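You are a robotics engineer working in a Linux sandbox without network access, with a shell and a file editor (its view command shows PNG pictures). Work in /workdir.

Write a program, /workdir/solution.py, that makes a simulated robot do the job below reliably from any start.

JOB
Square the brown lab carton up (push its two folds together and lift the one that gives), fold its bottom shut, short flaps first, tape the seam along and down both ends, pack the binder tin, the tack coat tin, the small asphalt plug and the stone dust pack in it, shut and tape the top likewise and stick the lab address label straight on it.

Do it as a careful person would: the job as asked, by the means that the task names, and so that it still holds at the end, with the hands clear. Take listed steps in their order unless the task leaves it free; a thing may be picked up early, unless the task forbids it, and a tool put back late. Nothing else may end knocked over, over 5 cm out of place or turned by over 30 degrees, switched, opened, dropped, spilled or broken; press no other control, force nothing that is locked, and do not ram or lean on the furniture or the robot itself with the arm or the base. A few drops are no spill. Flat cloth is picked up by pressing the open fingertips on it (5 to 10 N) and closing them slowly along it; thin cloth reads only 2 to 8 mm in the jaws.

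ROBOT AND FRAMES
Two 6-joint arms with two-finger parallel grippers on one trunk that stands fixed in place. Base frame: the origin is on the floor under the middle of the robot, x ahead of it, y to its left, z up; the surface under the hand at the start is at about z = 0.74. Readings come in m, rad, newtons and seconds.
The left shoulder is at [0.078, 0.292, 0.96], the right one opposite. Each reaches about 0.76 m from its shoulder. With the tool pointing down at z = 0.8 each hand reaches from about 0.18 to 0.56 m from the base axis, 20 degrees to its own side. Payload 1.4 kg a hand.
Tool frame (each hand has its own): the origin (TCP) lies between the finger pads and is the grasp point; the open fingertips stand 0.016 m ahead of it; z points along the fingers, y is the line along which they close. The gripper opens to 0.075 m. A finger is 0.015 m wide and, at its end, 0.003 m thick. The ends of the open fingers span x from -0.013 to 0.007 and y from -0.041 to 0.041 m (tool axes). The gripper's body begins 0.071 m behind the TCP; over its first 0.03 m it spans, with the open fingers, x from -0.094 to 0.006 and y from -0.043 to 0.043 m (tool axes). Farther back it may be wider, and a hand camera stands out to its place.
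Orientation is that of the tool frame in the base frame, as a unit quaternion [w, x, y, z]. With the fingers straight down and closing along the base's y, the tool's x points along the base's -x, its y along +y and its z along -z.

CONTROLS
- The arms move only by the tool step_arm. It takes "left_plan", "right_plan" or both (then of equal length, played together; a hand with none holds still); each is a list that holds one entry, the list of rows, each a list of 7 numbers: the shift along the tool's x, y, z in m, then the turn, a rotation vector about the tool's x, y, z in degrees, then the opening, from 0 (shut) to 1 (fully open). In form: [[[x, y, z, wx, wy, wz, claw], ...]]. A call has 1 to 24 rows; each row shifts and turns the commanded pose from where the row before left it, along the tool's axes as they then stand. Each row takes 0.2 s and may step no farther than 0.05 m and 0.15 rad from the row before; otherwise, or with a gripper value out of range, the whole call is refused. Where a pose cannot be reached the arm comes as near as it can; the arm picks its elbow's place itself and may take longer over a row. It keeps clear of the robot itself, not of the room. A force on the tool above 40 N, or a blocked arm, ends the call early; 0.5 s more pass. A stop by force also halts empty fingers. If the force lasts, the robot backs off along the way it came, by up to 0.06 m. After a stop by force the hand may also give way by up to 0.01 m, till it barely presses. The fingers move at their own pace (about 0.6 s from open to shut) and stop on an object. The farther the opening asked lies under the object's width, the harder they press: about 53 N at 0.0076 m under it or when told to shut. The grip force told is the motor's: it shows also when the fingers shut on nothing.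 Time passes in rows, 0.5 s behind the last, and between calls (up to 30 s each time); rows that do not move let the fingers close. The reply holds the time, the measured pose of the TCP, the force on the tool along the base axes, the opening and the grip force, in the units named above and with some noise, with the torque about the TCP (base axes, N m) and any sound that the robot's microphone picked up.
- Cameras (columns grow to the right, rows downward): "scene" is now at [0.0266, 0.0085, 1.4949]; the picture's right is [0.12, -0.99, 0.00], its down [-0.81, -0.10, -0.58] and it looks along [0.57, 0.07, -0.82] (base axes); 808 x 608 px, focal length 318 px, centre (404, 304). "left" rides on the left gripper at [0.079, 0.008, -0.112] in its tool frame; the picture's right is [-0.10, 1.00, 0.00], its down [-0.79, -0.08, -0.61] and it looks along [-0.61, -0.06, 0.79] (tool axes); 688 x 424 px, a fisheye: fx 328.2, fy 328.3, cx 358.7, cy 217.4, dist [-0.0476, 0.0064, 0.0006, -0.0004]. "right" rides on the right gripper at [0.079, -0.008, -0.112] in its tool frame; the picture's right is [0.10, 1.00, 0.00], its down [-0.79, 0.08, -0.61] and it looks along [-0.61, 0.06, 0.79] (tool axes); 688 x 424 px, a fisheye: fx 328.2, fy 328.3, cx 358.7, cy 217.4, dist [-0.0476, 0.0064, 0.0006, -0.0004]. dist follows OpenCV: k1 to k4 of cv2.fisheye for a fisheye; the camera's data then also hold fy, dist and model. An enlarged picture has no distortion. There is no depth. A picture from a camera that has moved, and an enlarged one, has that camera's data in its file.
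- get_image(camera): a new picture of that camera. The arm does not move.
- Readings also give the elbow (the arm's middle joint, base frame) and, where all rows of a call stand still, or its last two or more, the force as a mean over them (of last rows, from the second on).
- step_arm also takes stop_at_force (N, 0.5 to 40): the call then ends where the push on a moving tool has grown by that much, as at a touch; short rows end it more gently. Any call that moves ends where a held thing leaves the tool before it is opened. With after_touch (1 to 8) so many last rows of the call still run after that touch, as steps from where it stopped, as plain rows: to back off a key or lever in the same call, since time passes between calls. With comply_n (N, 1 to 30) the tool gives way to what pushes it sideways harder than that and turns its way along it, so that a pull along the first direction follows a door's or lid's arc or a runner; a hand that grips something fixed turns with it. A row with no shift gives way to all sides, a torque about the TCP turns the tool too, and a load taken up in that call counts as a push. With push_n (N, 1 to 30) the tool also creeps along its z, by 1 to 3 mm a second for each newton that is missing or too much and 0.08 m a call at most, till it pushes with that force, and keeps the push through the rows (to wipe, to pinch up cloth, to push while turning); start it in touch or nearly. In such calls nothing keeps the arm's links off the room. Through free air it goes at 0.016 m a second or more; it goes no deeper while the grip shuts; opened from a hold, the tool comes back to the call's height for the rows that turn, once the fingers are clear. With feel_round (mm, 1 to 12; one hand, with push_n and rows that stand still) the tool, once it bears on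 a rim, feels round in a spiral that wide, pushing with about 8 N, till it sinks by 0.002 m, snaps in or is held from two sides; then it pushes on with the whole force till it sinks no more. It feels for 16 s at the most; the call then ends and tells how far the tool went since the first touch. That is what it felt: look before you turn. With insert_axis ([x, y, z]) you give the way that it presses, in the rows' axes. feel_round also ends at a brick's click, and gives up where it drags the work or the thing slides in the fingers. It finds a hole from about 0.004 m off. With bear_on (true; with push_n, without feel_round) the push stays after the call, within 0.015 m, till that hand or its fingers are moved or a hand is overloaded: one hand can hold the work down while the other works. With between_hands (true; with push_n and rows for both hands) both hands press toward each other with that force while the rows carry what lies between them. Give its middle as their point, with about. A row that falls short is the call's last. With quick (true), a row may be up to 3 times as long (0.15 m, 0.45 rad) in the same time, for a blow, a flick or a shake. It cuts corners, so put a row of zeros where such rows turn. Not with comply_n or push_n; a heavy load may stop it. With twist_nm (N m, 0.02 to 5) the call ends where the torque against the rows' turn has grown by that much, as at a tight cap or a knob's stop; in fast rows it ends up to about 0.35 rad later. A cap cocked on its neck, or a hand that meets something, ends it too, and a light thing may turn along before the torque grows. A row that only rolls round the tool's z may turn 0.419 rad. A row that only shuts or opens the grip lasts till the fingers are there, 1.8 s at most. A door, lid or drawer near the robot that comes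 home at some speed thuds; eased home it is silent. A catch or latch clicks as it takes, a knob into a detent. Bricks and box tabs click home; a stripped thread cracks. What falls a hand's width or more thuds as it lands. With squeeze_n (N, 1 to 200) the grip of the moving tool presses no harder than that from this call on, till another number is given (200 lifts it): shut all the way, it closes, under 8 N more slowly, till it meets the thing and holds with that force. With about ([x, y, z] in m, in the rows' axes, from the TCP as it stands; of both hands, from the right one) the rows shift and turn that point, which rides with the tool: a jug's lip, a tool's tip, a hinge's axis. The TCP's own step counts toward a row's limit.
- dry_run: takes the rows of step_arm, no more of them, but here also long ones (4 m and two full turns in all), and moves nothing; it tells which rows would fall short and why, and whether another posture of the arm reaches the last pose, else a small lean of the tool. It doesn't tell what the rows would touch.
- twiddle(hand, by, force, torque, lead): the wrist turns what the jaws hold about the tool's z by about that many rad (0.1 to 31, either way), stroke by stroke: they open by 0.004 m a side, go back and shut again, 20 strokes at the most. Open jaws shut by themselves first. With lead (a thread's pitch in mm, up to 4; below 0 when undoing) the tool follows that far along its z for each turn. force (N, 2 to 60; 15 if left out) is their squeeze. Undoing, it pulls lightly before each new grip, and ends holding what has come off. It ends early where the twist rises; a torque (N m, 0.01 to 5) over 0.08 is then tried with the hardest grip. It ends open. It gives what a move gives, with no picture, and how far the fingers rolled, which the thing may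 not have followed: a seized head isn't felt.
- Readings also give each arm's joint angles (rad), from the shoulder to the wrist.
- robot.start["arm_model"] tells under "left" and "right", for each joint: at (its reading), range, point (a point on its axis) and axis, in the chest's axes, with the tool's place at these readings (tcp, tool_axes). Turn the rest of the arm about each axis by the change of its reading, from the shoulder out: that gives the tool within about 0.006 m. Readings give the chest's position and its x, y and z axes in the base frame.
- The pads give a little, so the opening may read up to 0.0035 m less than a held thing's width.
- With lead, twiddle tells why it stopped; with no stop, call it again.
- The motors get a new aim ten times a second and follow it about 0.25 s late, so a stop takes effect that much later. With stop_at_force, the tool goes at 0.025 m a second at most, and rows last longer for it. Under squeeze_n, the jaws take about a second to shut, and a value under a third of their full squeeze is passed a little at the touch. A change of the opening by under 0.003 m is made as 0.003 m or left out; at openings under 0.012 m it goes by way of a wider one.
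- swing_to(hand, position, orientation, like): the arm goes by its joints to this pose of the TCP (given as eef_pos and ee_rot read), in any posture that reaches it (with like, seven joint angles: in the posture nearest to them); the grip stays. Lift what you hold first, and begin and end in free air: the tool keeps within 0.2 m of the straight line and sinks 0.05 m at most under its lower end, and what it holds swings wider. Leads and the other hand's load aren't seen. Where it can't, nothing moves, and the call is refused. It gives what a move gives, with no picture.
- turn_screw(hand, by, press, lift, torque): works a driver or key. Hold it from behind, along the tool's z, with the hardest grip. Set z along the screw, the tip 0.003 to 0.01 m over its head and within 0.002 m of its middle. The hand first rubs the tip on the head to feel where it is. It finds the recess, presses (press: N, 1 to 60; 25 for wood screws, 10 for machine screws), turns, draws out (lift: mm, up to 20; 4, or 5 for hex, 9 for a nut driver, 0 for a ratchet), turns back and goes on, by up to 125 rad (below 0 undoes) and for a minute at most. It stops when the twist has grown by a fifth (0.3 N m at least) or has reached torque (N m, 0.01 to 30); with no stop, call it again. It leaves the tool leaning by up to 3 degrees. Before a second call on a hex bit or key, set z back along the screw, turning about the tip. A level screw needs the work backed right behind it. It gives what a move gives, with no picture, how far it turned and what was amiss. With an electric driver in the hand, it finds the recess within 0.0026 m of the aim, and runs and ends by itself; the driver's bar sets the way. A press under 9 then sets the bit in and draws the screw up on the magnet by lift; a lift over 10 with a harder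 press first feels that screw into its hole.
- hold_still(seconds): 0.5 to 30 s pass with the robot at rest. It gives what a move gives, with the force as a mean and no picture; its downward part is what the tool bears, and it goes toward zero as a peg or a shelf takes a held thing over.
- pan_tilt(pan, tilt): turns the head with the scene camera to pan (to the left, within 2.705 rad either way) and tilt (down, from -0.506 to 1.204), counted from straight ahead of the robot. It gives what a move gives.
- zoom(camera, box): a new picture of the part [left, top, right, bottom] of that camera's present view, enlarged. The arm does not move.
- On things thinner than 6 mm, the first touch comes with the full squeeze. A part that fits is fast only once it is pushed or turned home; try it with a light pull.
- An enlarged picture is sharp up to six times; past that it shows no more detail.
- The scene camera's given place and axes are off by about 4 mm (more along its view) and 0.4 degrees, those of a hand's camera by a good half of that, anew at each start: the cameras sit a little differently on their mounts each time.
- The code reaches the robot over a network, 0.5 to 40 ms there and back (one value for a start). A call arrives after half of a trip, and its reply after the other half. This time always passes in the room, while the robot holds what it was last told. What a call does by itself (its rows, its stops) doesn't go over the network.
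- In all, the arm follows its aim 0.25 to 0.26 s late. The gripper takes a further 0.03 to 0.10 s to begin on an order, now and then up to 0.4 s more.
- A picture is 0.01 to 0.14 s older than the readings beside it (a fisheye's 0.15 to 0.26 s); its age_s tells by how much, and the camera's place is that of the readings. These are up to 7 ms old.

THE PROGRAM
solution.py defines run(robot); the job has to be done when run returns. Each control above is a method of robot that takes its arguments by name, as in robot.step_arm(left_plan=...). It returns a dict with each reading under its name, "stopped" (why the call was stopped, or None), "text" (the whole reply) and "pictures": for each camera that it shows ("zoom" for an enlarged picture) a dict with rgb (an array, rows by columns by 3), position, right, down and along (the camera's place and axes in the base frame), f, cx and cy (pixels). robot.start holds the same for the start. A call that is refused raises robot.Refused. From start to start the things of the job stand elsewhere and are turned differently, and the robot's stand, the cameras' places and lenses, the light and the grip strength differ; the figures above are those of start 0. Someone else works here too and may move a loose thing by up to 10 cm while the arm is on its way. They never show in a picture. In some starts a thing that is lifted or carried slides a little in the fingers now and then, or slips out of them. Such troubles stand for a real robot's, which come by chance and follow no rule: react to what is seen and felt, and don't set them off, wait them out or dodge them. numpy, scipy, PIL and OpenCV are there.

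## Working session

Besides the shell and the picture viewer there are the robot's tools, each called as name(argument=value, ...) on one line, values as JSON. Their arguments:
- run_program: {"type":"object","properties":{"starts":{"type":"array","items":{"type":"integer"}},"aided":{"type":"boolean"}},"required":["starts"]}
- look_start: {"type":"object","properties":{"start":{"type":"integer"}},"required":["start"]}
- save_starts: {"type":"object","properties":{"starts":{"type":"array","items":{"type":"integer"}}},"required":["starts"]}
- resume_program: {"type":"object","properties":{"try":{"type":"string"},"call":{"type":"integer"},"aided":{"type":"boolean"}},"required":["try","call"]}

Start 0 reads:
time: 0.0
left_eef_pos: [0.2793, 0.1835, 1.0061]
left_ee_rot: [0.0, 0.002, 1.0, 0.002]
left_force: [-0.9, -0.1, -0.4]
left_wrist_torque: [0.01, -0.07, 0.01]
left_grip_width: 0.075
left_grasp_force: 0.1
left_joint angles: [0.419, 0.065, 0.0, 1.655, 1.424, 1.574, 0.417]
left_elbow: [0.094, 0.285, 1.2228]
right_eef_pos: [0.2759, -0.4406, 0.9747]
right_ee_rot: [0.0, 0.001, 1.0, -0.006]
right_force: [-0.1, 0.4, -0.6]
right_wrist_torque: [-0.05, 0.02, -0.01]
right_grip_width: 0.075
right_grasp_force: 0.2
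right_joint angles: [-0.49, 0.084, 0.0, 1.758, 1.293, 1.581, -0.489]
right_elbow: [0.0971, -0.32, 1.2231]
chest position: [0.0, 0.0001, 0.96]
chest axes: [[1.0, -0.0002, 0.0], [0.0002, 1.0, 0.0], [0.0, 0.0, 1.0]]
head pan, tilt: [0.117, 0.956]
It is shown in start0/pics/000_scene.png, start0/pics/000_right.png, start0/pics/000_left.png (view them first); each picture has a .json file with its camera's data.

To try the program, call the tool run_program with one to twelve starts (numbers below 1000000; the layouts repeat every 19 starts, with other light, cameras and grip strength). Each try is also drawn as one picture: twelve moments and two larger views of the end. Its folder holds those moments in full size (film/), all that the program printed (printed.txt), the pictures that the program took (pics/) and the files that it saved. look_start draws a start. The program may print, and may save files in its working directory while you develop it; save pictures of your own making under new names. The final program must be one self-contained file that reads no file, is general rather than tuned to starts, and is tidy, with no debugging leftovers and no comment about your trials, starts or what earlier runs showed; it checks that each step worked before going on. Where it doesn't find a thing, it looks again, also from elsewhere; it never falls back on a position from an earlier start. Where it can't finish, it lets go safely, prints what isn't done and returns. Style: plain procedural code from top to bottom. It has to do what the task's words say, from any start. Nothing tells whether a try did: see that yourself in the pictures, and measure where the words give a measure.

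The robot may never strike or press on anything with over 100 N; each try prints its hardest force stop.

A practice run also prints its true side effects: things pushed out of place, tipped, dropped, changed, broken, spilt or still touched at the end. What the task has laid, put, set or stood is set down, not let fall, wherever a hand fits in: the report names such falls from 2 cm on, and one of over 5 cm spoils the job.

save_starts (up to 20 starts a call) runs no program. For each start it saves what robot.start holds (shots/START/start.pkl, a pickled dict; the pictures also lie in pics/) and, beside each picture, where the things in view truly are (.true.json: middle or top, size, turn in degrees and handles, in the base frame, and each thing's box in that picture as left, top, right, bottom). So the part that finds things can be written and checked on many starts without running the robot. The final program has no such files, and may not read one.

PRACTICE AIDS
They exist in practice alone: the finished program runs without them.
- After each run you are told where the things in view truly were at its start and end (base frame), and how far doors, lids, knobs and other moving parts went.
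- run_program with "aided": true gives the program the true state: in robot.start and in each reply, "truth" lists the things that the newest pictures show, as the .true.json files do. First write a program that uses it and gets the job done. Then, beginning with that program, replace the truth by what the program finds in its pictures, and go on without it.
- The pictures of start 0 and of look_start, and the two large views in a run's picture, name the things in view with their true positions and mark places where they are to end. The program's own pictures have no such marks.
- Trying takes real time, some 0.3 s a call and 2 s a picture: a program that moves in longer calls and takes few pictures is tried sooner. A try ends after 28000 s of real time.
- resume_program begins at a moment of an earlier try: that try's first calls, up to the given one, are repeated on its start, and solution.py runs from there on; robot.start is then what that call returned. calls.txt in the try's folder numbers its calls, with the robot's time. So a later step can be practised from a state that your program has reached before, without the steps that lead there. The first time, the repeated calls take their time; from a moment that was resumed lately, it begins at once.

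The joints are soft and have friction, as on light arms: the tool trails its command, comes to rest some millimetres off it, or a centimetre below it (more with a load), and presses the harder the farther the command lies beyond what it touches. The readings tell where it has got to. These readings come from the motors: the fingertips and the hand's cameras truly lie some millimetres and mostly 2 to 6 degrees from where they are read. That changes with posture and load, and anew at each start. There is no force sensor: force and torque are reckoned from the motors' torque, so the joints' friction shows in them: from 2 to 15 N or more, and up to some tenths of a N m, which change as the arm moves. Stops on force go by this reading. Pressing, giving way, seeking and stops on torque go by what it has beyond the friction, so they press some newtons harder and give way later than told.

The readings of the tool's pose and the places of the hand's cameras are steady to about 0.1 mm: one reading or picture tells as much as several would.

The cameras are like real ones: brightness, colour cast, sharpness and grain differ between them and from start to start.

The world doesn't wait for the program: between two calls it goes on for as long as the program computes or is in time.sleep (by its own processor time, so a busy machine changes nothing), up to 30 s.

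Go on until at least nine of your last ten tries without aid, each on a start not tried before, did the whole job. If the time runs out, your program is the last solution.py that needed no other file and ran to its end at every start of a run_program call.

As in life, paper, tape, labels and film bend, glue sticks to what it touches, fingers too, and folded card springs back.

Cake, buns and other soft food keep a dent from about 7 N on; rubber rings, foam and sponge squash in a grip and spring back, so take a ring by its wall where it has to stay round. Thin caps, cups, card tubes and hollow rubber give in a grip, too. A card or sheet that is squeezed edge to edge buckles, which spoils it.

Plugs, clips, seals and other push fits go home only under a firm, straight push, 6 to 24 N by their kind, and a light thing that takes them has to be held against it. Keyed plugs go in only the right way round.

```bash
cd /workdir; ls -laR . | head -50; cat start0/pics/*.json; nproc; free -g; python3 -V
```

```text
.:
total 16
drwxr-xr-x  4 agent agent 4096 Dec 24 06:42 .
drwxr-xr-x 22 root  root  4096 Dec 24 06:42 ..
drwxr-xr-x  2 agent agent 4096 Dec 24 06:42 pics
drwxr-xr-x  3 agent agent 4096 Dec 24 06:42 start0

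./pics:
total 8
drwxr-xr-x 2 agent agent 4096 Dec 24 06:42 .
drwxr-xr-x 4 agent agent 4096 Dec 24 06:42 ..

./start0:
total 12
drwxr-xr-x 3 agent agent 4096 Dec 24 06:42 .
drwxr-xr-x 4 agent agent 4096 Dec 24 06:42 ..
drwxr-xr-x 2 agent agent 4096 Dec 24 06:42 pics

./start0/pics:
total 1440
drwxr-xr-x 2 agent agent   4096 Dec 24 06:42 .
drwxr-xr-x 3 agent agent   4096 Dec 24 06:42 ..
-rw-r--r-- 1 agent agent    276 Jan  1  1970 000_left.json
-rw-r--r-- 1 agent agent 349626 Jan  1  1970 000_left.png
-rw-r--r-- 1 agent agent    275 Jan  1  1970 000_right.json
-rw-r--r-- 1 agent agent 454099 Jan  1  1970 000_right.png
-rw-r--r-- 1 agent agent    198 Jan  1  1970 000_scene.json
-rw-r--r-- 1 agent agent 645670 Jan  1  1970 000_scene.png
{"position": [0.1993, 0.1907, 1.1193], "right": [0.1004, 0.9949, 0.0032], "down": [0.7874, -0.0814, 0.6111], "along": [0.6082, -0.0589, -0.7916], "f": 328.2, "cx": 358.7, "cy": 217.4, "fy": 328.3, "dist": [-0.0476, 0.0064, 0.0006, -0.0004], "model": "fisheye", "age_s": 0.197}{"position": [0.1966, -0.446, 1.0869], "right": [-0.096, 0.9953, -0.0128], "down": [0.7876, 0.0837, 0.6104], "along": [0.6086, 0.0485, -0.7919], "f": 328.2, "cx": 358.7, "cy": 217.4, "fy": 328.3, "dist": [-0.0476, 0.0064, 0.0006, -0.0004], "model": "fisheye", "age_s": 0.201}{"position": [0.0266, 0.0085, 1.4949], "right": [0.1164, -0.9932, 0.0], "down": [-0.8111, -0.0951, -0.5771], "along": [0.5732, 0.0672, -0.8167], "f": 318.2, "cx": 404.0, "cy": 304.0, "age_s": 0.114}2
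               total        used        free      shared  buff/cache   available
Mem:               3           0           3           0           0           3
Swap:              0           0           0
Python 3.13.15
```

View /workdir/start0/pics/000_scene.png

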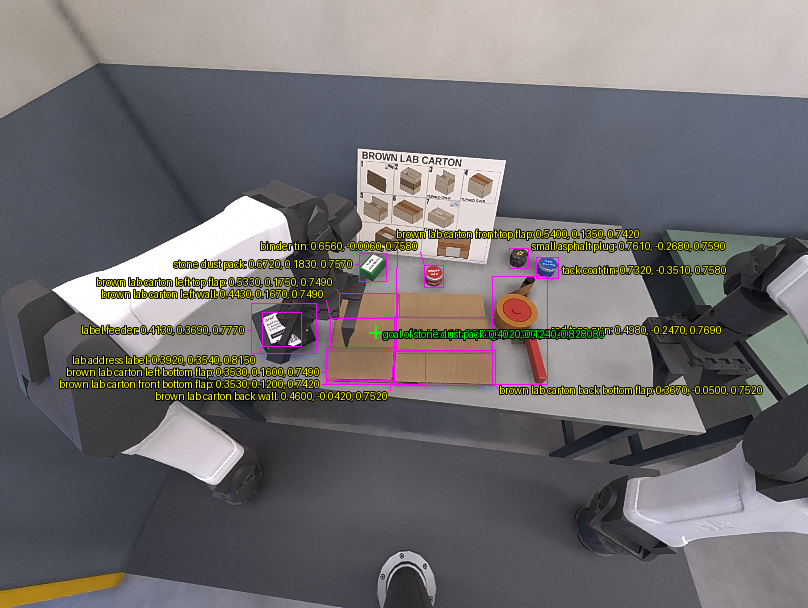

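View /workdir/start0/pics/000_left.png

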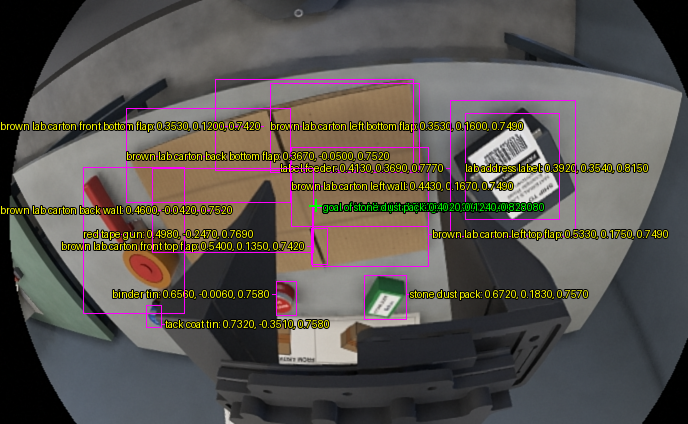

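View /workdir/start0/pics/000_right.png

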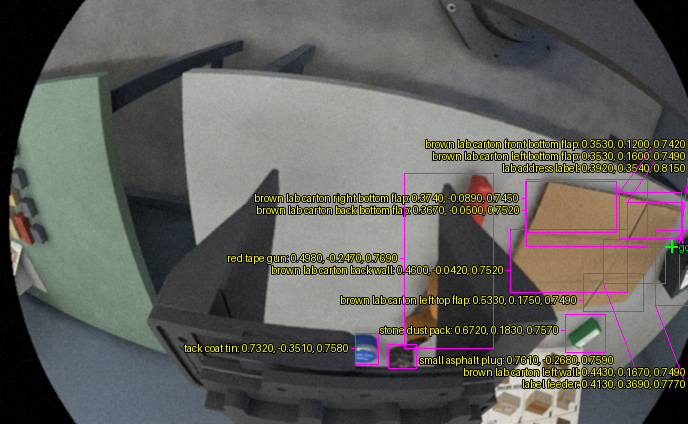

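save_starts(starts=[0,1,2,3,4,5,6,7,8,9,10,11,12,13,14,15,16,17,18])

```text
shots/0: start.pkl, pics/000_scene.true.json, pics/000_right.true.json, pics/000_left.true.json
shots/1: start.pkl, pics/000_scene.true.json, pics/000_right.true.json, pics/000_left.true.json
shots/2: start.pkl, pics/000_scene.true.json, pics/000_right.true.json, pics/000_left.true.json
shots/3: start.pkl, pics/000_scene.true.json, pics/000_right.true.json, pics/000_left.true.json
shots/4: start.pkl, pics/000_scene.true.json, pics/000_right.true.json, pics/000_left.true.json
shots/5: start.pkl, pics/000_scene.true.json, pics/000_right.true.json, pics/000_left.true.json
shots/6: start.pkl, pics/000_scene.true.json, pics/000_right.true.json, pics/000_left.true.json
shots/7: start.pkl, pics/000_scene.true.json, pics/000_right.true.json, pics/000_left.true.json
shots/8: start.pkl, pics/000_scene.true.json, pics/000_right.true.json, pics/000_left.true.json
shots/9: start.pkl, pics/000_scene.true.json, pics/000_right.true.json, pics/000_left.true.json
shots/10: start.pkl, pics/000_scene.true.json, pics/000_right.true.json, pics/000_left.true.json
shots/11: start.pkl, pics/000_scene.true.json, pics/000_right.true.json, pics/000_left.true.json
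shots/12: start.pkl, pics/000_scene.true.json, pics/000_right.true.json, pics/000_left.true.json
shots/13: start.pkl, pics/000_scene.true.json, pics/000_right.true.json, pics/000_left.true.json
shots/14: start.pkl, pics/000_scene.true.json, pics/000_right.true.json, pics/000_left.true.json
shots/15: start.pkl, pics/000_scene.true.json, pics/000_right.true.json, pics/000_left.true.json
shots/16: start.pkl, pics/000_scene.true.json, pics/000_right.true.json, pics/000_left.true.json
shots/17: start.pkl, pics/000_scene.true.json, pics/000_right.true.json, pics/000_left.true.json
shots/18: start.pkl, pics/000_scene.true.json, pics/000_right.true.json, pics/000_left.true.json
```

```bash
cd /workdir; cat > solution.py <<'EOF'
import numpy as np, pickle
from PIL import Image
def run(robot):
    print({k:(v if k not in('pictures',) else None) for k,v in robot.start.items()})
    for i,b in enumerate([[350,140,510,270],[355,145,435,205],[425,155,505,215],[355,190,435,260],[425,200,505,270],[480,260,580,390],[240,290,340,365],[320,270,510,400],[350,235,450,300],[490,235,580,290]]):
        r=robot.zoom(camera='scene',box=b)
        print(r['text'])
        print({k:v for k,v in r['pictures']['zoom'].items() if k!='rgb'}, r['pictures']['zoom']['rgb'].shape)
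EOF
```

```text
(no output)
```

run_program(starts=[0], aided=true)

```text
start 0: the program ran to its end; ended at 0 s after 10 calls; force stops 0; side effects: none; picture: runs/002_start0/film.png
truly, at the start (base frame, m): binder tin middle [0.656, -0.006, 0.758], turned -77.0 degrees; brown lab carton inside top [0.402, 0.124, 0.828], turned -85.0 degrees; tack coat tin middle [0.732, -0.351, 0.758], turned 88.0 degrees; small asphalt plug middle [0.761, -0.268, 0.759], turned -18.0 degrees; stone dust pack middle [0.672, 0.183, 0.757], turned 155.0 degrees; lab address label middle [0.392, 0.354, 0.815], turned -53.0 degrees; brown lab carton left bottom flap middle [0.353, 0.16, 0.749], turned to 0.0 degrees (shut 90.0, open 0.0); brown lab carton front bottom flap middle [0.353, 0.12, 0.742], turned to 0.0 degrees (shut 90.0, open 0.0); brown lab carton left wall middle [0.443, 0.167, 0.749], turned to 2.0 degrees (shut 90.0, open 0.0); label feeder middle [0.413, 0.369, 0.777], turned -53.0 degrees; brown lab carton back bottom flap middle [0.367, -0.05, 0.752], turned to 0.0 degrees (shut 90.0, open 0.0); brown lab carton left top flap middle [0.533, 0.175, 0.749], turned to 0.0 degrees (shut 90.0, open 0.0); brown lab carton front top flap middle [0.54, 0.135, 0.742], turned to 0.0 degrees (shut 90.0, open 0.0); red tape gun middle [0.498, -0.247, 0.769], turned 6.0 degrees; brown lab carton back wall middle [0.46, -0.042, 0.752], turned to 178.0 degrees (shut 90.0, open 0.0); brown lab carton right bottom flap middle [0.374, -0.089, 0.745], turned to -0.0 degrees (shut 90.0, open 0.0)
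truly, at the end (base frame, m): binder tin middle [0.656, -0.006, 0.758], turned -77.0 degrees; brown lab carton inside top [0.402, 0.124, 0.828], turned -85.0 degrees; tack coat tin middle [0.732, -0.351, 0.758], turned 88.0 degrees; small asphalt plug middle [0.761, -0.268, 0.759], turned -18.0 degrees; stone dust pack middle [0.672, 0.183, 0.757], turned 155.0 degrees; lab address label middle [0.392, 0.354, 0.815], turned -53.0 degrees; brown lab carton left bottom flap middle [0.353, 0.16, 0.749], turned to 0.0 degrees (shut 90.0, open 0.0); brown lab carton front bottom flap middle [0.353, 0.12, 0.742], turned to 0.0 degrees (shut 90.0, open 0.0); brown lab carton left wall middle [0.443, 0.167, 0.749], turned to 2.0 degrees (shut 90.0, open 0.0); label feeder middle [0.413, 0.369, 0.777], turned -53.0 degrees; brown lab carton back bottom flap middle [0.367, -0.05, 0.752], turned to 0.0 degrees (shut 90.0, open 0.0); brown lab carton left top flap middle [0.533, 0.175, 0.749], turned to 0.0 degrees (shut 90.0, open 0.0); brown lab carton front top flap middle [0.54, 0.135, 0.742], turned to 0.0 degrees (shut 90.0, open 0.0); red tape gun middle [0.498, -0.247, 0.769], turned 6.0 degrees; brown lab carton back wall middle [0.46, -0.042, 0.752], turned to 178.0 degrees (shut 90.0, open 0.0); brown lab carton right bottom flap middle [0.374, -0.089, 0.745], turned to -0.0 degrees (shut 90.0, open 0.0)
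truly, parts that move: brown lab carton left bottom flap turns from 90 (shut) to 0 (open) degrees: 0 at the start, 0 to 0 on the way, 0 at the end; brown lab carton front bottom flap turns from 90 (shut) to 0 (open) degrees: 0 at the start, 0 to 0 on the way, 0 at the end; brown lab carton left wall turns from 90 (shut) to 0 (open) degrees: 2 at the start, 2 to 2 on the way, 2 at the end; brown lab carton back bottom flap turns from 90 (shut) to 0 (open) degrees: 0 at the start, 0 to 0 on the way, 0 at the end; brown lab carton left top flap turns from 90 (shut) to 0 (open) degrees: 0 at the start, 0 to 0 on the way, 0 at the end; brown lab carton front top flap turns from 90 (shut) to 0 (open) degrees: 0 at the start, 0 to 0 on the way, 0 at the end; brown lab carton back wall turns from 90 (shut) to 0 (open) degrees: 178 at the start, 178 to 178 on the way, 178 at the end; brown lab carton right bottom flap turns from 90 (shut) to 0 (open) degrees: -0 at the start, -0 to -0 on the way, -0 at the end
-0.0953, -0.5771]), 'along': array([ 0.5732,  0.0673, -0.8167]), 'f': 3213.6, 'cx': 494.9, 'cy': 1606.9, 'age_s': 0.093} (608, 808, 3)
10.10 times; it has an f, cx and cy of its own
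{'position': array([0.0266, 0.0086, 1.4949]), 'right': array([ 0.1167, -0.9932,  0.    ]), 'down': array([-0.8111, -0.0953, -0.5771]), 'along': array([ 0.5732,  0.0673, -0.8167]), 'f': 3213.6, 'cx': -212.1, 'cy': 1505.9, 'age_s': 0.1} (608, 808, 3)
8.69 times; it has an f, cx and cy of its own
{'position': array([0.0266, 0.0085, 1.4949]), 'right': array([ 0.1167, -0.9932,  0.    ]), 'down': array([-0.8111, -0.0953, -0.5771]), 'along': array([ 0.5732,  0.0673, -0.8167]), 'f': 2763.6, 'cx': 482.2, 'cy': 990.2, 'age_s': 0.107} (608, 808, 3)
8.69 times; it has an f, cx and cy of its own
{'position': array([0.0266, 0.0085, 1.4949]), 'right': array([ 0.1167, -0.9932,  0.    ]), 'down': array([-0.8111, -0.0953, -0.5771]), 'along': array([ 0.5732,  0.0673, -0.8167]), 'f': 2763.6, 'cx': -125.8, 'cy': 903.3, 'age_s': 0.103} (608, 808, 3)
4.68 times; it has an f, cx and cy of its own
{'position': array([0.0266, 0.0085, 1.4949]), 'right': array([ 0.1167, -0.9932,  0.    ]), 'down': array([-0.8111, -0.0953, -0.5771]), 'along': array([ 0.5732,  0.0673, -0.8167]), 'f': 1488.1, 'cx': -185.3, 'cy': 205.8, 'age_s': 0.086} (608, 808, 3)
8.08 times; it has an f, cx and cy of its own
{'position': array([0.0266, 0.0086, 1.4949]), 'right': array([ 0.1167, -0.9932,  0.    ]), 'down': array([-0.8111, -0.0953, -0.5771]), 'along': array([ 0.5732,  0.0673, -0.8167]), 'f': 2570.9, 'cx': 1325.1, 'cy': 114.1, 'age_s': 0.083} (608, 808, 3)
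4.25 times; it has an f, cx and cy of its own
{'position': array([0.0266, 0.0085, 1.4949]), 'right': array([ 0.1167, -0.9932,  0.    ]), 'down': array([-0.8111, -0.0953, -0.5771]), 'along': array([ 0.5732,  0.0673, -0.8167]), 'f': 1353.1, 'cx': 357.2, 'cy': 172.2, 'age_s': 0.089} (608, 808, 3)
8.08 times; it has an f, cx and cy of its own
{'position': array([0.0266, 0.0085, 1.4949]), 'right': array([ 0.1167, -0.9932,  0.    ]), 'down': array([-0.8111, -0.0953, -0.5771]), 'along': array([ 0.5732,  0.0673, -0.8167]), 'f': 2570.9, 'cx': 436.3, 'cy': 598.9, 'age_s': 0.086} (608, 808, 3)
8.98 times; it has an f, cx and cy of its own
{'position': array([0.0266, 0.0085, 1.4949]), 'right': array([ 0.1167, -0.9932,  0.    ]), 'down': array([-0.8111, -0.0953, -0.5771]), 'along': array([ 0.5732,  0.0673, -0.8167]), 'f': 2856.5, 'cx': -772.1, 'cy': 676.6, 'age_s': 0.093} (608, 808, 3)
```

```bash
cd /workdir; ls -R runs | head -60; cat runs/002_start0/printed.txt | head -c 9000; cat shots/0/pics/000_scene.true.json
```

```text
runs:
002_start0

runs/002_start0:
calls.txt
film
film.png
pics
printed.txt
solution.py

runs/002_start0/film:
00_0s.png
01_0s.png
02_0s.png
03_0s.png
04_0s.png
05_0s.png
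06_0s.png
07_0s.png
08_0s.png
09_0s.png
10_0s.png
11_0s.png

runs/002_start0/pics:
000_left.json
000_left.png
000_right.json
000_right.png
000_scene.json
000_scene.png
001_zoom.json
001_zoom.png
002_zoom.json
002_zoom.png
003_zoom.json
003_zoom.png
004_zoom.json
004_zoom.png
005_zoom.json
005_zoom.png
006_zoom.json
006_zoom.png
007_zoom.json
007_zoom.png
008_zoom.json
008_zoom.png
009_zoom.json
009_zoom.png
010_zoom.json
010_zoom.png
{'stopped': None, 'text': 'time: 0.0\nleft_eef_pos: [0.2793, 0.1835, 1.0061]\nleft_ee_rot: [0.0, 0.002, 1.0, 0.002]\nleft_force: [-0.9, -0.1, -0.4]\nleft_wrist_torque: [0.01, -0.07, 0.01]\nleft_grip_width: 0.075\nleft_grasp_force: 0.1\nleft_joint angles: [0.419, 0.065, 0.0, 1.655, 1.424, 1.574, 0.417]\nleft_elbow: [0.094, 0.285, 1.2228]\nright_eef_pos: [0.2759, -0.4406, 0.9747]\nright_ee_rot: [0.0, 0.001, 1.0, -0.006]\nright_force: [-0.1, 0.4, -0.6]\nright_wrist_torque: [-0.05, 0.02, -0.01]\nright_grip_width: 0.075\nright_grasp_force: 0.2\nright_joint angles: [-0.49, 0.084, 0.0, 1.758, 1.293, 1.581, -0.489]\nright_elbow: [0.0971, -0.32, 1.2231]\nchest position: [0.0, 0.0001, 0.96]\nchest axes: [[1.0, -0.0002, 0.0], [0.0002, 1.0, 0.0], [0.0, 0.0, 1.0]]\nhead pan, tilt: [0.117, 0.956]', 'time': 0.0, 'left_eef_pos': [0.2793, 0.1835, 1.0061], 'left_ee_rot': [0.0, 0.002, 1.0, 0.002], 'left_force': [-0.9, -0.1, -0.4], 'left_wrist_torque': [0.01, -0.07, 0.01], 'left_grip_width': 0.075, 'left_grasp_force': 0.1, 'left_joint angles': [0.419, 0.065, 0.0, 1.655, 1.424, 1.574, 0.417], 'left_elbow': [0.094, 0.285, 1.2228], 'right_eef_pos': [0.2759, -0.4406, 0.9747], 'right_ee_rot': [0.0, 0.001, 1.0, -0.006], 'right_force': [-0.1, 0.4, -0.6], 'right_wrist_torque': [-0.05, 0.02, -0.01], 'right_grip_width': 0.075, 'right_grasp_force': 0.2, 'right_joint angles':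 [-0.49, 0.084, 0.0, 1.758, 1.293, 1.581, -0.489], 'right_elbow': [0.0971, -0.32, 1.2231], 'chest position': [0.0, 0.0001, 0.96], 'chest axes': [[1.0, -0.0002, 0.0], [0.0002, 1.0, 0.0], [0.0, 0.0, 1.0]], 'head pan, tilt': [0.117, 0.956], 'truth': [{'name': 'binder tin', 'centre': [0.656, -0.006, 0.758], 'size': [0.055, 0.055, 0.036], 'yaw': -77.0, 'tilt': 0, 'foot_top_z': [0.74, 0.776]}, {'name': 'brown lab carton inside', 'top': [0.402, 0.124, 0.828], 'size': [0.238, 0.158], 'yaw': -85.0}, {'name': 'tack coat tin', 'centre': [0.732, -0.351, 0.758], 'size': [0.055, 0.055, 0.036], 'yaw': 88.0, 'tilt': 0, 'foot_top_z': [0.74, 0.776]}, {'name': 'small asphalt plug', 'centre': [0.761, -0.268, 0.759], 'size': [0.051, 0.051, 0.038], 'yaw': -18.0, 'tilt': 0, 'foot_top_z': [0.74, 0.778]}, {'name': 'stone dust pack', 'centre': [0.672, 0.183, 0.757], 'size': [0.075, 0.05, 0.034], 'yaw': 155.0, 'tilt': 0, 'foot_top_z': [0.74, 0.774]}, {'name': 'lab address label', 'centre': [0.392, 0.354, 0.815], 'size': [0.076, 0.114, 0.0], 'yaw': -53.0, 'tilt': 0, 'foot_top_z': [0.814, 0.816]}, {'name': 'brown lab carton left bottom flap', 'centre': [0.353, 0.16, 0.749], 'handles': [[0.321, 0.13, 0.75]], 'moves': 'turns', 'axis': [0.08, -1.0, 0.03], 'pivot': [0.396, 0.163, 0.749], 'now': 0.0, 'shut_open': [90.0, 0.0]}, {'name': 'brown lab carton front bottom flap', 'centre': [0.353, 0.12, 0.742], 'handles': [[0.315, 0.157, 0.742]], 'moves': 'turns', 'axis': [-0.08, 1.0, 0.0], 'pivot': [0.396, 0.123, 0.742], 'now': 0.0, 'shut_open': [90.0, 0.0]}, {'name': 'brown lab carton left wall', 'centre': [0.443, 0.167, 0.749], 'moves': 'turns', 'axis': [-1.0, -0.08, 0.0], 'pivot': [0.45, 0.083, 0.75], 'now': 2.0, 'shut_open': [90.0, 0.0]}, {'name': 'label feeder', 'centre': [0.413, 0.369, 0.777], 'size': [0.12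, 0.118, 0.075], 'yaw': -53.0, 'tilt': 0, 'foot_top_z': [0.74, 0.815]}, {'name': 'brown lab carton back bottom flap', 'centre': [0.367, -0.05, 0.752], 'handles': [[0.336, -0.093, 0.752]], 'moves': 'turns', 'axis': [0.08, -1.0, 0.0], 'pivot': [0.41, -0.046, 0.752], 'now': 0.0, 'shut_open': [90.0, 0.0]}, {'name': 'brown lab carton left top flap', 'centre': [0.533, 0.175, 0.749], 'handles': [[0.567, 0.178, 0.749]], 'moves': 'turns', 'axis': [-0.08, 1.0, -0.03], 'pivot': [0.489, 0.171, 0.749], 'now': 0.0, 'shut_open': [90.0, 0.0]}, {'name': 'brown lab carton front top flap', 'centre': [0.54, 0.135, 0.742], 'handles': [[0.574, 0.138, 0.742]], 'moves': 'turns', 'axis': [0.08, -1.0, 0.0], 'pivot': [0.497, 0.132, 0.742], 'now': 0.0, 'shut_open': [90.0, 0.0]}, {'name': 'red tape gun', 'centre': [0.498, -0.247, 0.769], 'size': [0.307, 0.125, 0.058], 'yaw': 6.0, 'tilt': 0, 'foot_top_z': [0.74, 0.798], 'handles': [[0.407, -0.275, 0.769]]}, {'name': 'brown lab carton back wall', 'centre': [0.46, -0.042, 0.752], 'moves': 'turns', 'axis': [-1.0, -0.08, 0.0], 'pivot': [0.471, -0.166, 0.75], 'now': 178.0, 'shut_open': [90.0, 0.0]}, {'name': 'brown lab carton right bottom flap', 'centre': [0.374, -0.089, 0.745], 'handles': [[0.337, -0.065, 0.744]], 'moves': 'turns', 'axis': [-0.08, 1.0, -0.03], 'pivot': [0.417, -0.086, 0.745], 'now': -0.0, 'shut_open': [90.0, 0.0]}], 'pictures': None, 'arm_model': {'left': {'at': [0.41923, 0.06528, 0.0, 1.6544, 1.42419, 1.57464, 0.41626], 'range': [[-2.58309, 3.01942], [-1.53589, 2.05949], [0.0, 0.0], [0.03491, 3.05433], [-1.53589, 1.53589], [0.03491, 3.10669], [-2.05949, 2.05949]], 'point': [[0.06, 0.3, -0.0409], [0.0783, 0.2918, 0.0], [0.0783, 0.2918, 0.0], [0.094, 0.2848, 0.2634], [0.3234, 0.1826, 0.2864], [0.3594, 0.1666, 0.2124], [0.3233, 0.1828, 0.1771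]], 'axis': [[0.0, 0.0, -1.0], [0.407, 0.9134, 0.0], [0.0, 0.0, 0.0], [0.407, 0.9134, 0.0], [0.407, 0.9134, 0.0], [0.9134, -0.407, -0.0022], [0.0005, -0.0043, 1.0]], 'slides': [False, False, False, False, False, False, False], 'tcp': [0.2792, 0.1835, 0.0462], 'tool_axes': [[-1.0, 0.0029, 0.0005], [0.0029, 1.0, 0.0043], [-0.0005, 0.0043, -1.0]]}, 'right': {'at': [-0.48991, 0.08465, 0.0, 1.75824, 1.29364, 1.58127, -0.48852], 'range': [[-2.58309, 3.01942], [-1.53589, 2.05949], [0.0, 0.0], [0.03491, 3.05433], [-1.53589, 1.53589], [0.03491, 3.10669], [-2.05949, 2.05949]], 'point': [[0.06, -0.3, -0.0409], [0.0777, -0.3094, 0.0], [0.0777, -0.3094, 0.0], [0.0973, -0.3199, 0.2631], [0.3198, -0.4385, 0.255], [0.355, -0.4573, 0.1812], [0.3201, -0.4391, 0.1457]], 'axis': [[0.0, 0.0, 1.0], [0.4705, 0.8824, 0.0], [0.0, 0.0, 0.0], [0.4705, 0.8824, 0.0], [0.4705, 0.8824, 0.0], [-0.8824, 0.4705, -0.0052], [-0.0003, -0.0117, -0.9999]], 'slides': [False, False, False, False, False, False, False], 'tcp': [0.2761, -0.4406, 0.0147], 'tool_axes': [[-1.0, 0.0013, 0.0003], [0.0013, 0.9999, -0.0117], [-0.0003, -0.0117, -0.9999]]}}}
4.68 times; it has an f, cx and cy of its own
{'position': array([0.0266, 0.0085, 1.4949]), 'right': array([ 0.1166, -0.9932,  0.    ]), 'down': array([-0.8111, -0.0952, -0.5771]), 'along': array([ 0.5732,  0.0673, -0.8167]), 'f': 1488.1, 'cx': 282.4, 'cy': 767.0, 'age_s': 0.097} (608, 808, 3)
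10.10 times; it has an f, cx and cy of its own
{'position': array([0.0266, 0.0086, 1.4949]), 'right': array([ 0.1166, -0.9932,  0.    ]), 'down': array([-0.8111, -0.0953, -0.5771]), 'along': array([ 0.5732,  0.0673, -0.8167]), 'f': 3213.6, 'cx': 494.9, 'cy': 1606.9, 'age_s': 0.093} (608, 808, 3)
10.10 times; it has an f, cx and cy of its own
{'position': array([0.0266, 0.0086, 1.4949]), 'right': array([ 0.1167, -0.9932,  0.    ]), 'down': array([-0.8111, -0.0953, -0.5771]), 'along': array([ 0.5732,  0.0673, -0.8167]), 'f': 3213.6, 'cx': -212.1, 'cy': 1505.9, 'age_s': 0.1} (608, 808, 3)
8.69 times; it has an f, cx and cy of its own
{'position': array([0.0266, 0.0085, 1.4949]), 'right': array([ 0.1167, -0.9932,  0.    ]), 'down': array([-0.8111, -0.0953, -0.5771]), 'along': array([ 0.5732,  0.0673, -0.8167]), 'f': 2763.6, 'cx': 482.2, 'cy': 990.2, 'age_s': 0.107} (608, 808, 3)
8.69 times; it has an f, cx and cy of its own
{'position': array([0.0266, 0.0085, 1.4949]), 'right': array([ 0.1167, -0.9932,  0.    ]), 'down': array([-0.8111, -0.0953, -0.5771]), 'along': array([ 0.5732,  0.0673, -0.8167]), 'f': 2763.6, 'cx': -125.8, 'cy': 903.3, 'age_s': 0.103} (608, 808, 3)
4.68 times; it has an f, cx and cy of its own
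{'position': array([0.0266, 0.0085, 1.4949]), 'right': array([ 0.1167, -0.9932,  0.    ]), 'down': array([-0.8111, -0.0953, -0.5771]), 'along': array([ 0.5732,  0.0673, -0.8167]), 'f': 1488.1, 'cx': -185.3, 'cy': 205.8, 'age_s': 0.086} (608, 808, 3)
8.08 times; it has an f, cx and cy of its own
{'position': array([0.0266, 0.0086, 1.4949]), 'right': array([ 0.1167, -0.9932,  0.    ]), 'down': array([-0.8111, -0.0953, -0.5771]), 'along': array([ 0.5732,  0.0673, -0.8167]), 'f': 2570.9, 'cx': 1325.1, 'cy': 114.1, 'age_s': 0.083} (608, 808, 3)
4.25 times; it has an f, cx and cy of its own
{'position': array([0.0266, 0.0085, 1.4949]), 'right': array([ 0.1167, -0.9932,  0.    ]), 'down': array([-0.8111, -0.0953, -0.5771]), 'along': array([ 0.5732,  0.0673, -0.8167]), 'f': 1353.1, 'cx': 357.2, 'cy': 172.2, 'age_s': 0.089} (608, 808, 3)
8.08 times; it has an f, cx and cy of its own
{'position': array([0.0266, 0.0085, 1.4949]), 'right': array([ 0.1167, -0.9932,  0.    ]), 'down': array([-0.8111, -0.0953, -0.5771]), 'along': array([ 0.5732,  0.0673, -0.8167]), 'f': 2570.9, 'cx': 436.3, 'cy': 598.9, 'age_s': 0.086} (608, 808, 3)
8.98 times; it has an f, cx and cy of its own
{'position': array([0.0266, 0.0085, 1.4949]), 'right': array([ 0.1167, -0.9932,  0.    ]), 'down': array([-0.8111, -0.0953, -0.5771]), 'along': array([ 0.5732,  0.0673, -0.8167]), 'f': 2856.5, 'c{"time_s": 0.0, "things": [{"name": "binder tin", "centre": [0.656, -0.006, 0.758], "size": [0.055, 0.055, 0.036], "yaw": -77.0, "tilt": 0, "foot_top_z": [0.74, 0.776], "box": [424, 265, 443, 287]}, {"name": "brown lab carton inside", "top": [0.402, 0.124, 0.828], "size": [0.238, 0.158], "yaw": -85.0}, {"name": "tack coat tin", "centre": [0.732, -0.351, 0.758], "size": [0.055, 0.055, 0.036], "yaw": 88.0, "tilt": 0, "foot_top_z":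 [0.74, 0.776], "box": [536, 257, 558, 278]}, {"name": "small asphalt plug", "centre": [0.761, -0.268, 0.759], "size": [0.051, 0.051, 0.038], "yaw": -18.0, "tilt": 0, "foot_top_z": [0.74, 0.778], "box": [509, 248, 528, 268]}, {"name": "stone dust pack", "centre": [0.672, 0.183, 0.757], "size": [0.075, 0.05, 0.034], "yaw": 155.0, "tilt": 0, "foot_top_z": [0.74, 0.774], "box": [359, 253, 386, 281]}, {"name": "lab address label", "centre": [0.392, 0.354, 0.815], "size": [0.076, 0.114, 0.0], "yaw": -53.0, "tilt": 0, "foot_top_z": [0.814, 0.816], "box": [262, 312, 301, 346]}, {"name": "brown lab carton left bottom flap", "centre": [0.353, 0.16, 0.749], "handles": [[0.321, 0.13, 0.75]], "moves": "turns", "axis": [0.08, -1.0, 0.03], "pivot": [0.396, 0.163, 0.749], "now": 0.0, "shut_open": [90.0, 0.0], "box": [326, 347, 394, 380]}, {"name": "brown lab carton front bottom flap", "centre": [0.353, 0.12, 0.742], "handles": [[0.315, 0.157, 0.742]], "moves": "turns", "axis": [-0.08, 1.0, 0.0], "pivot": [0.396, 0.123, 0.742], "now": 0.0, "shut_open": [90.0, 0.0], "box": [326, 351, 425, 384]}, {"name": "brown lab carton left wall", "centre": [0.443, 0.167, 0.749], "moves": "turns", "axis": [-1.0, -0.08, 0.0], "pivot": [0.45, 0.083, 0.75], "now": 2.0, "shut_open": [90.0, 0.0], "box": [330, 318, 396, 349]}, {"name": "label feeder", "centre": [0.413, 0.369, 0.777], "size": [0.12, 0.118, 0.075], "yaw": -53.0, "tilt": 0, "foot_top_z": [0.74, 0.815], "box": [251, 303, 316, 353]}, {"name": "brown lab carton back bottom flap", "centre": [0.367, -0.05, 0.752], "handles": [[0.336, -0.093, 0.752]], "moves": "turns", "axis": [0.08, -1.0, 0.0], "pivot": [0.41, -0.046, 0.752], "now": 0.0, "shut_open": [90.0, 0.0], "box": [394, 350, 495, 385]}, {"name": "brown lab carton left top flap", "centre": [0.533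, 0.175, 0.749], "handles": [[0.567, 0.178, 0.749]], "moves": "turns", "axis": [-0.08, 1.0, -0.03], "pivot": [0.489, 0.171, 0.749], "now": 0.0, "shut_open": [90.0, 0.0], "box": [339, 293, 397, 318]}, {"name": "brown lab carton front top flap", "centre": [0.54, 0.135, 0.742], "handles": [[0.574, 0.138, 0.742]], "moves": "turns", "axis": [0.08, -1.0, 0.0], "pivot": [0.497, 0.132, 0.742], "now": 0.0, "shut_open": [90.0, 0.0], "box": [396, 294, 399, 317]}, {"name": "red tape gun", "centre": [0.498, -0.247, 0.769], "size": [0.307, 0.125, 0.058], "yaw": 6.0, "tilt": 0, "foot_top_z": [0.74, 0.798], "handles": [[0.407, -0.275, 0.769]], "box": [492, 276, 547, 384]}, {"name": "brown lab carton back wall", "centre": [0.46, -0.042, 0.752], "moves": "turns", "axis": [-1.0, -0.08, 0.0], "pivot": [0.471, -0.166, 0.75], "now": 178.0, "shut_open": [90.0, 0.0], "box": [394, 317, 492, 353]}, {"name": "brown lab carton right bottom flap", "centre": [0.374, -0.089, 0.745], "handles": [[0.337, -0.065, 0.744]], "moves": "turns", "axis": [-0.08, 1.0, -0.03], "pivot": [0.417, -0.086, 0.745], "now": -0.0, "shut_open": [90.0, 0.0]}]}
```

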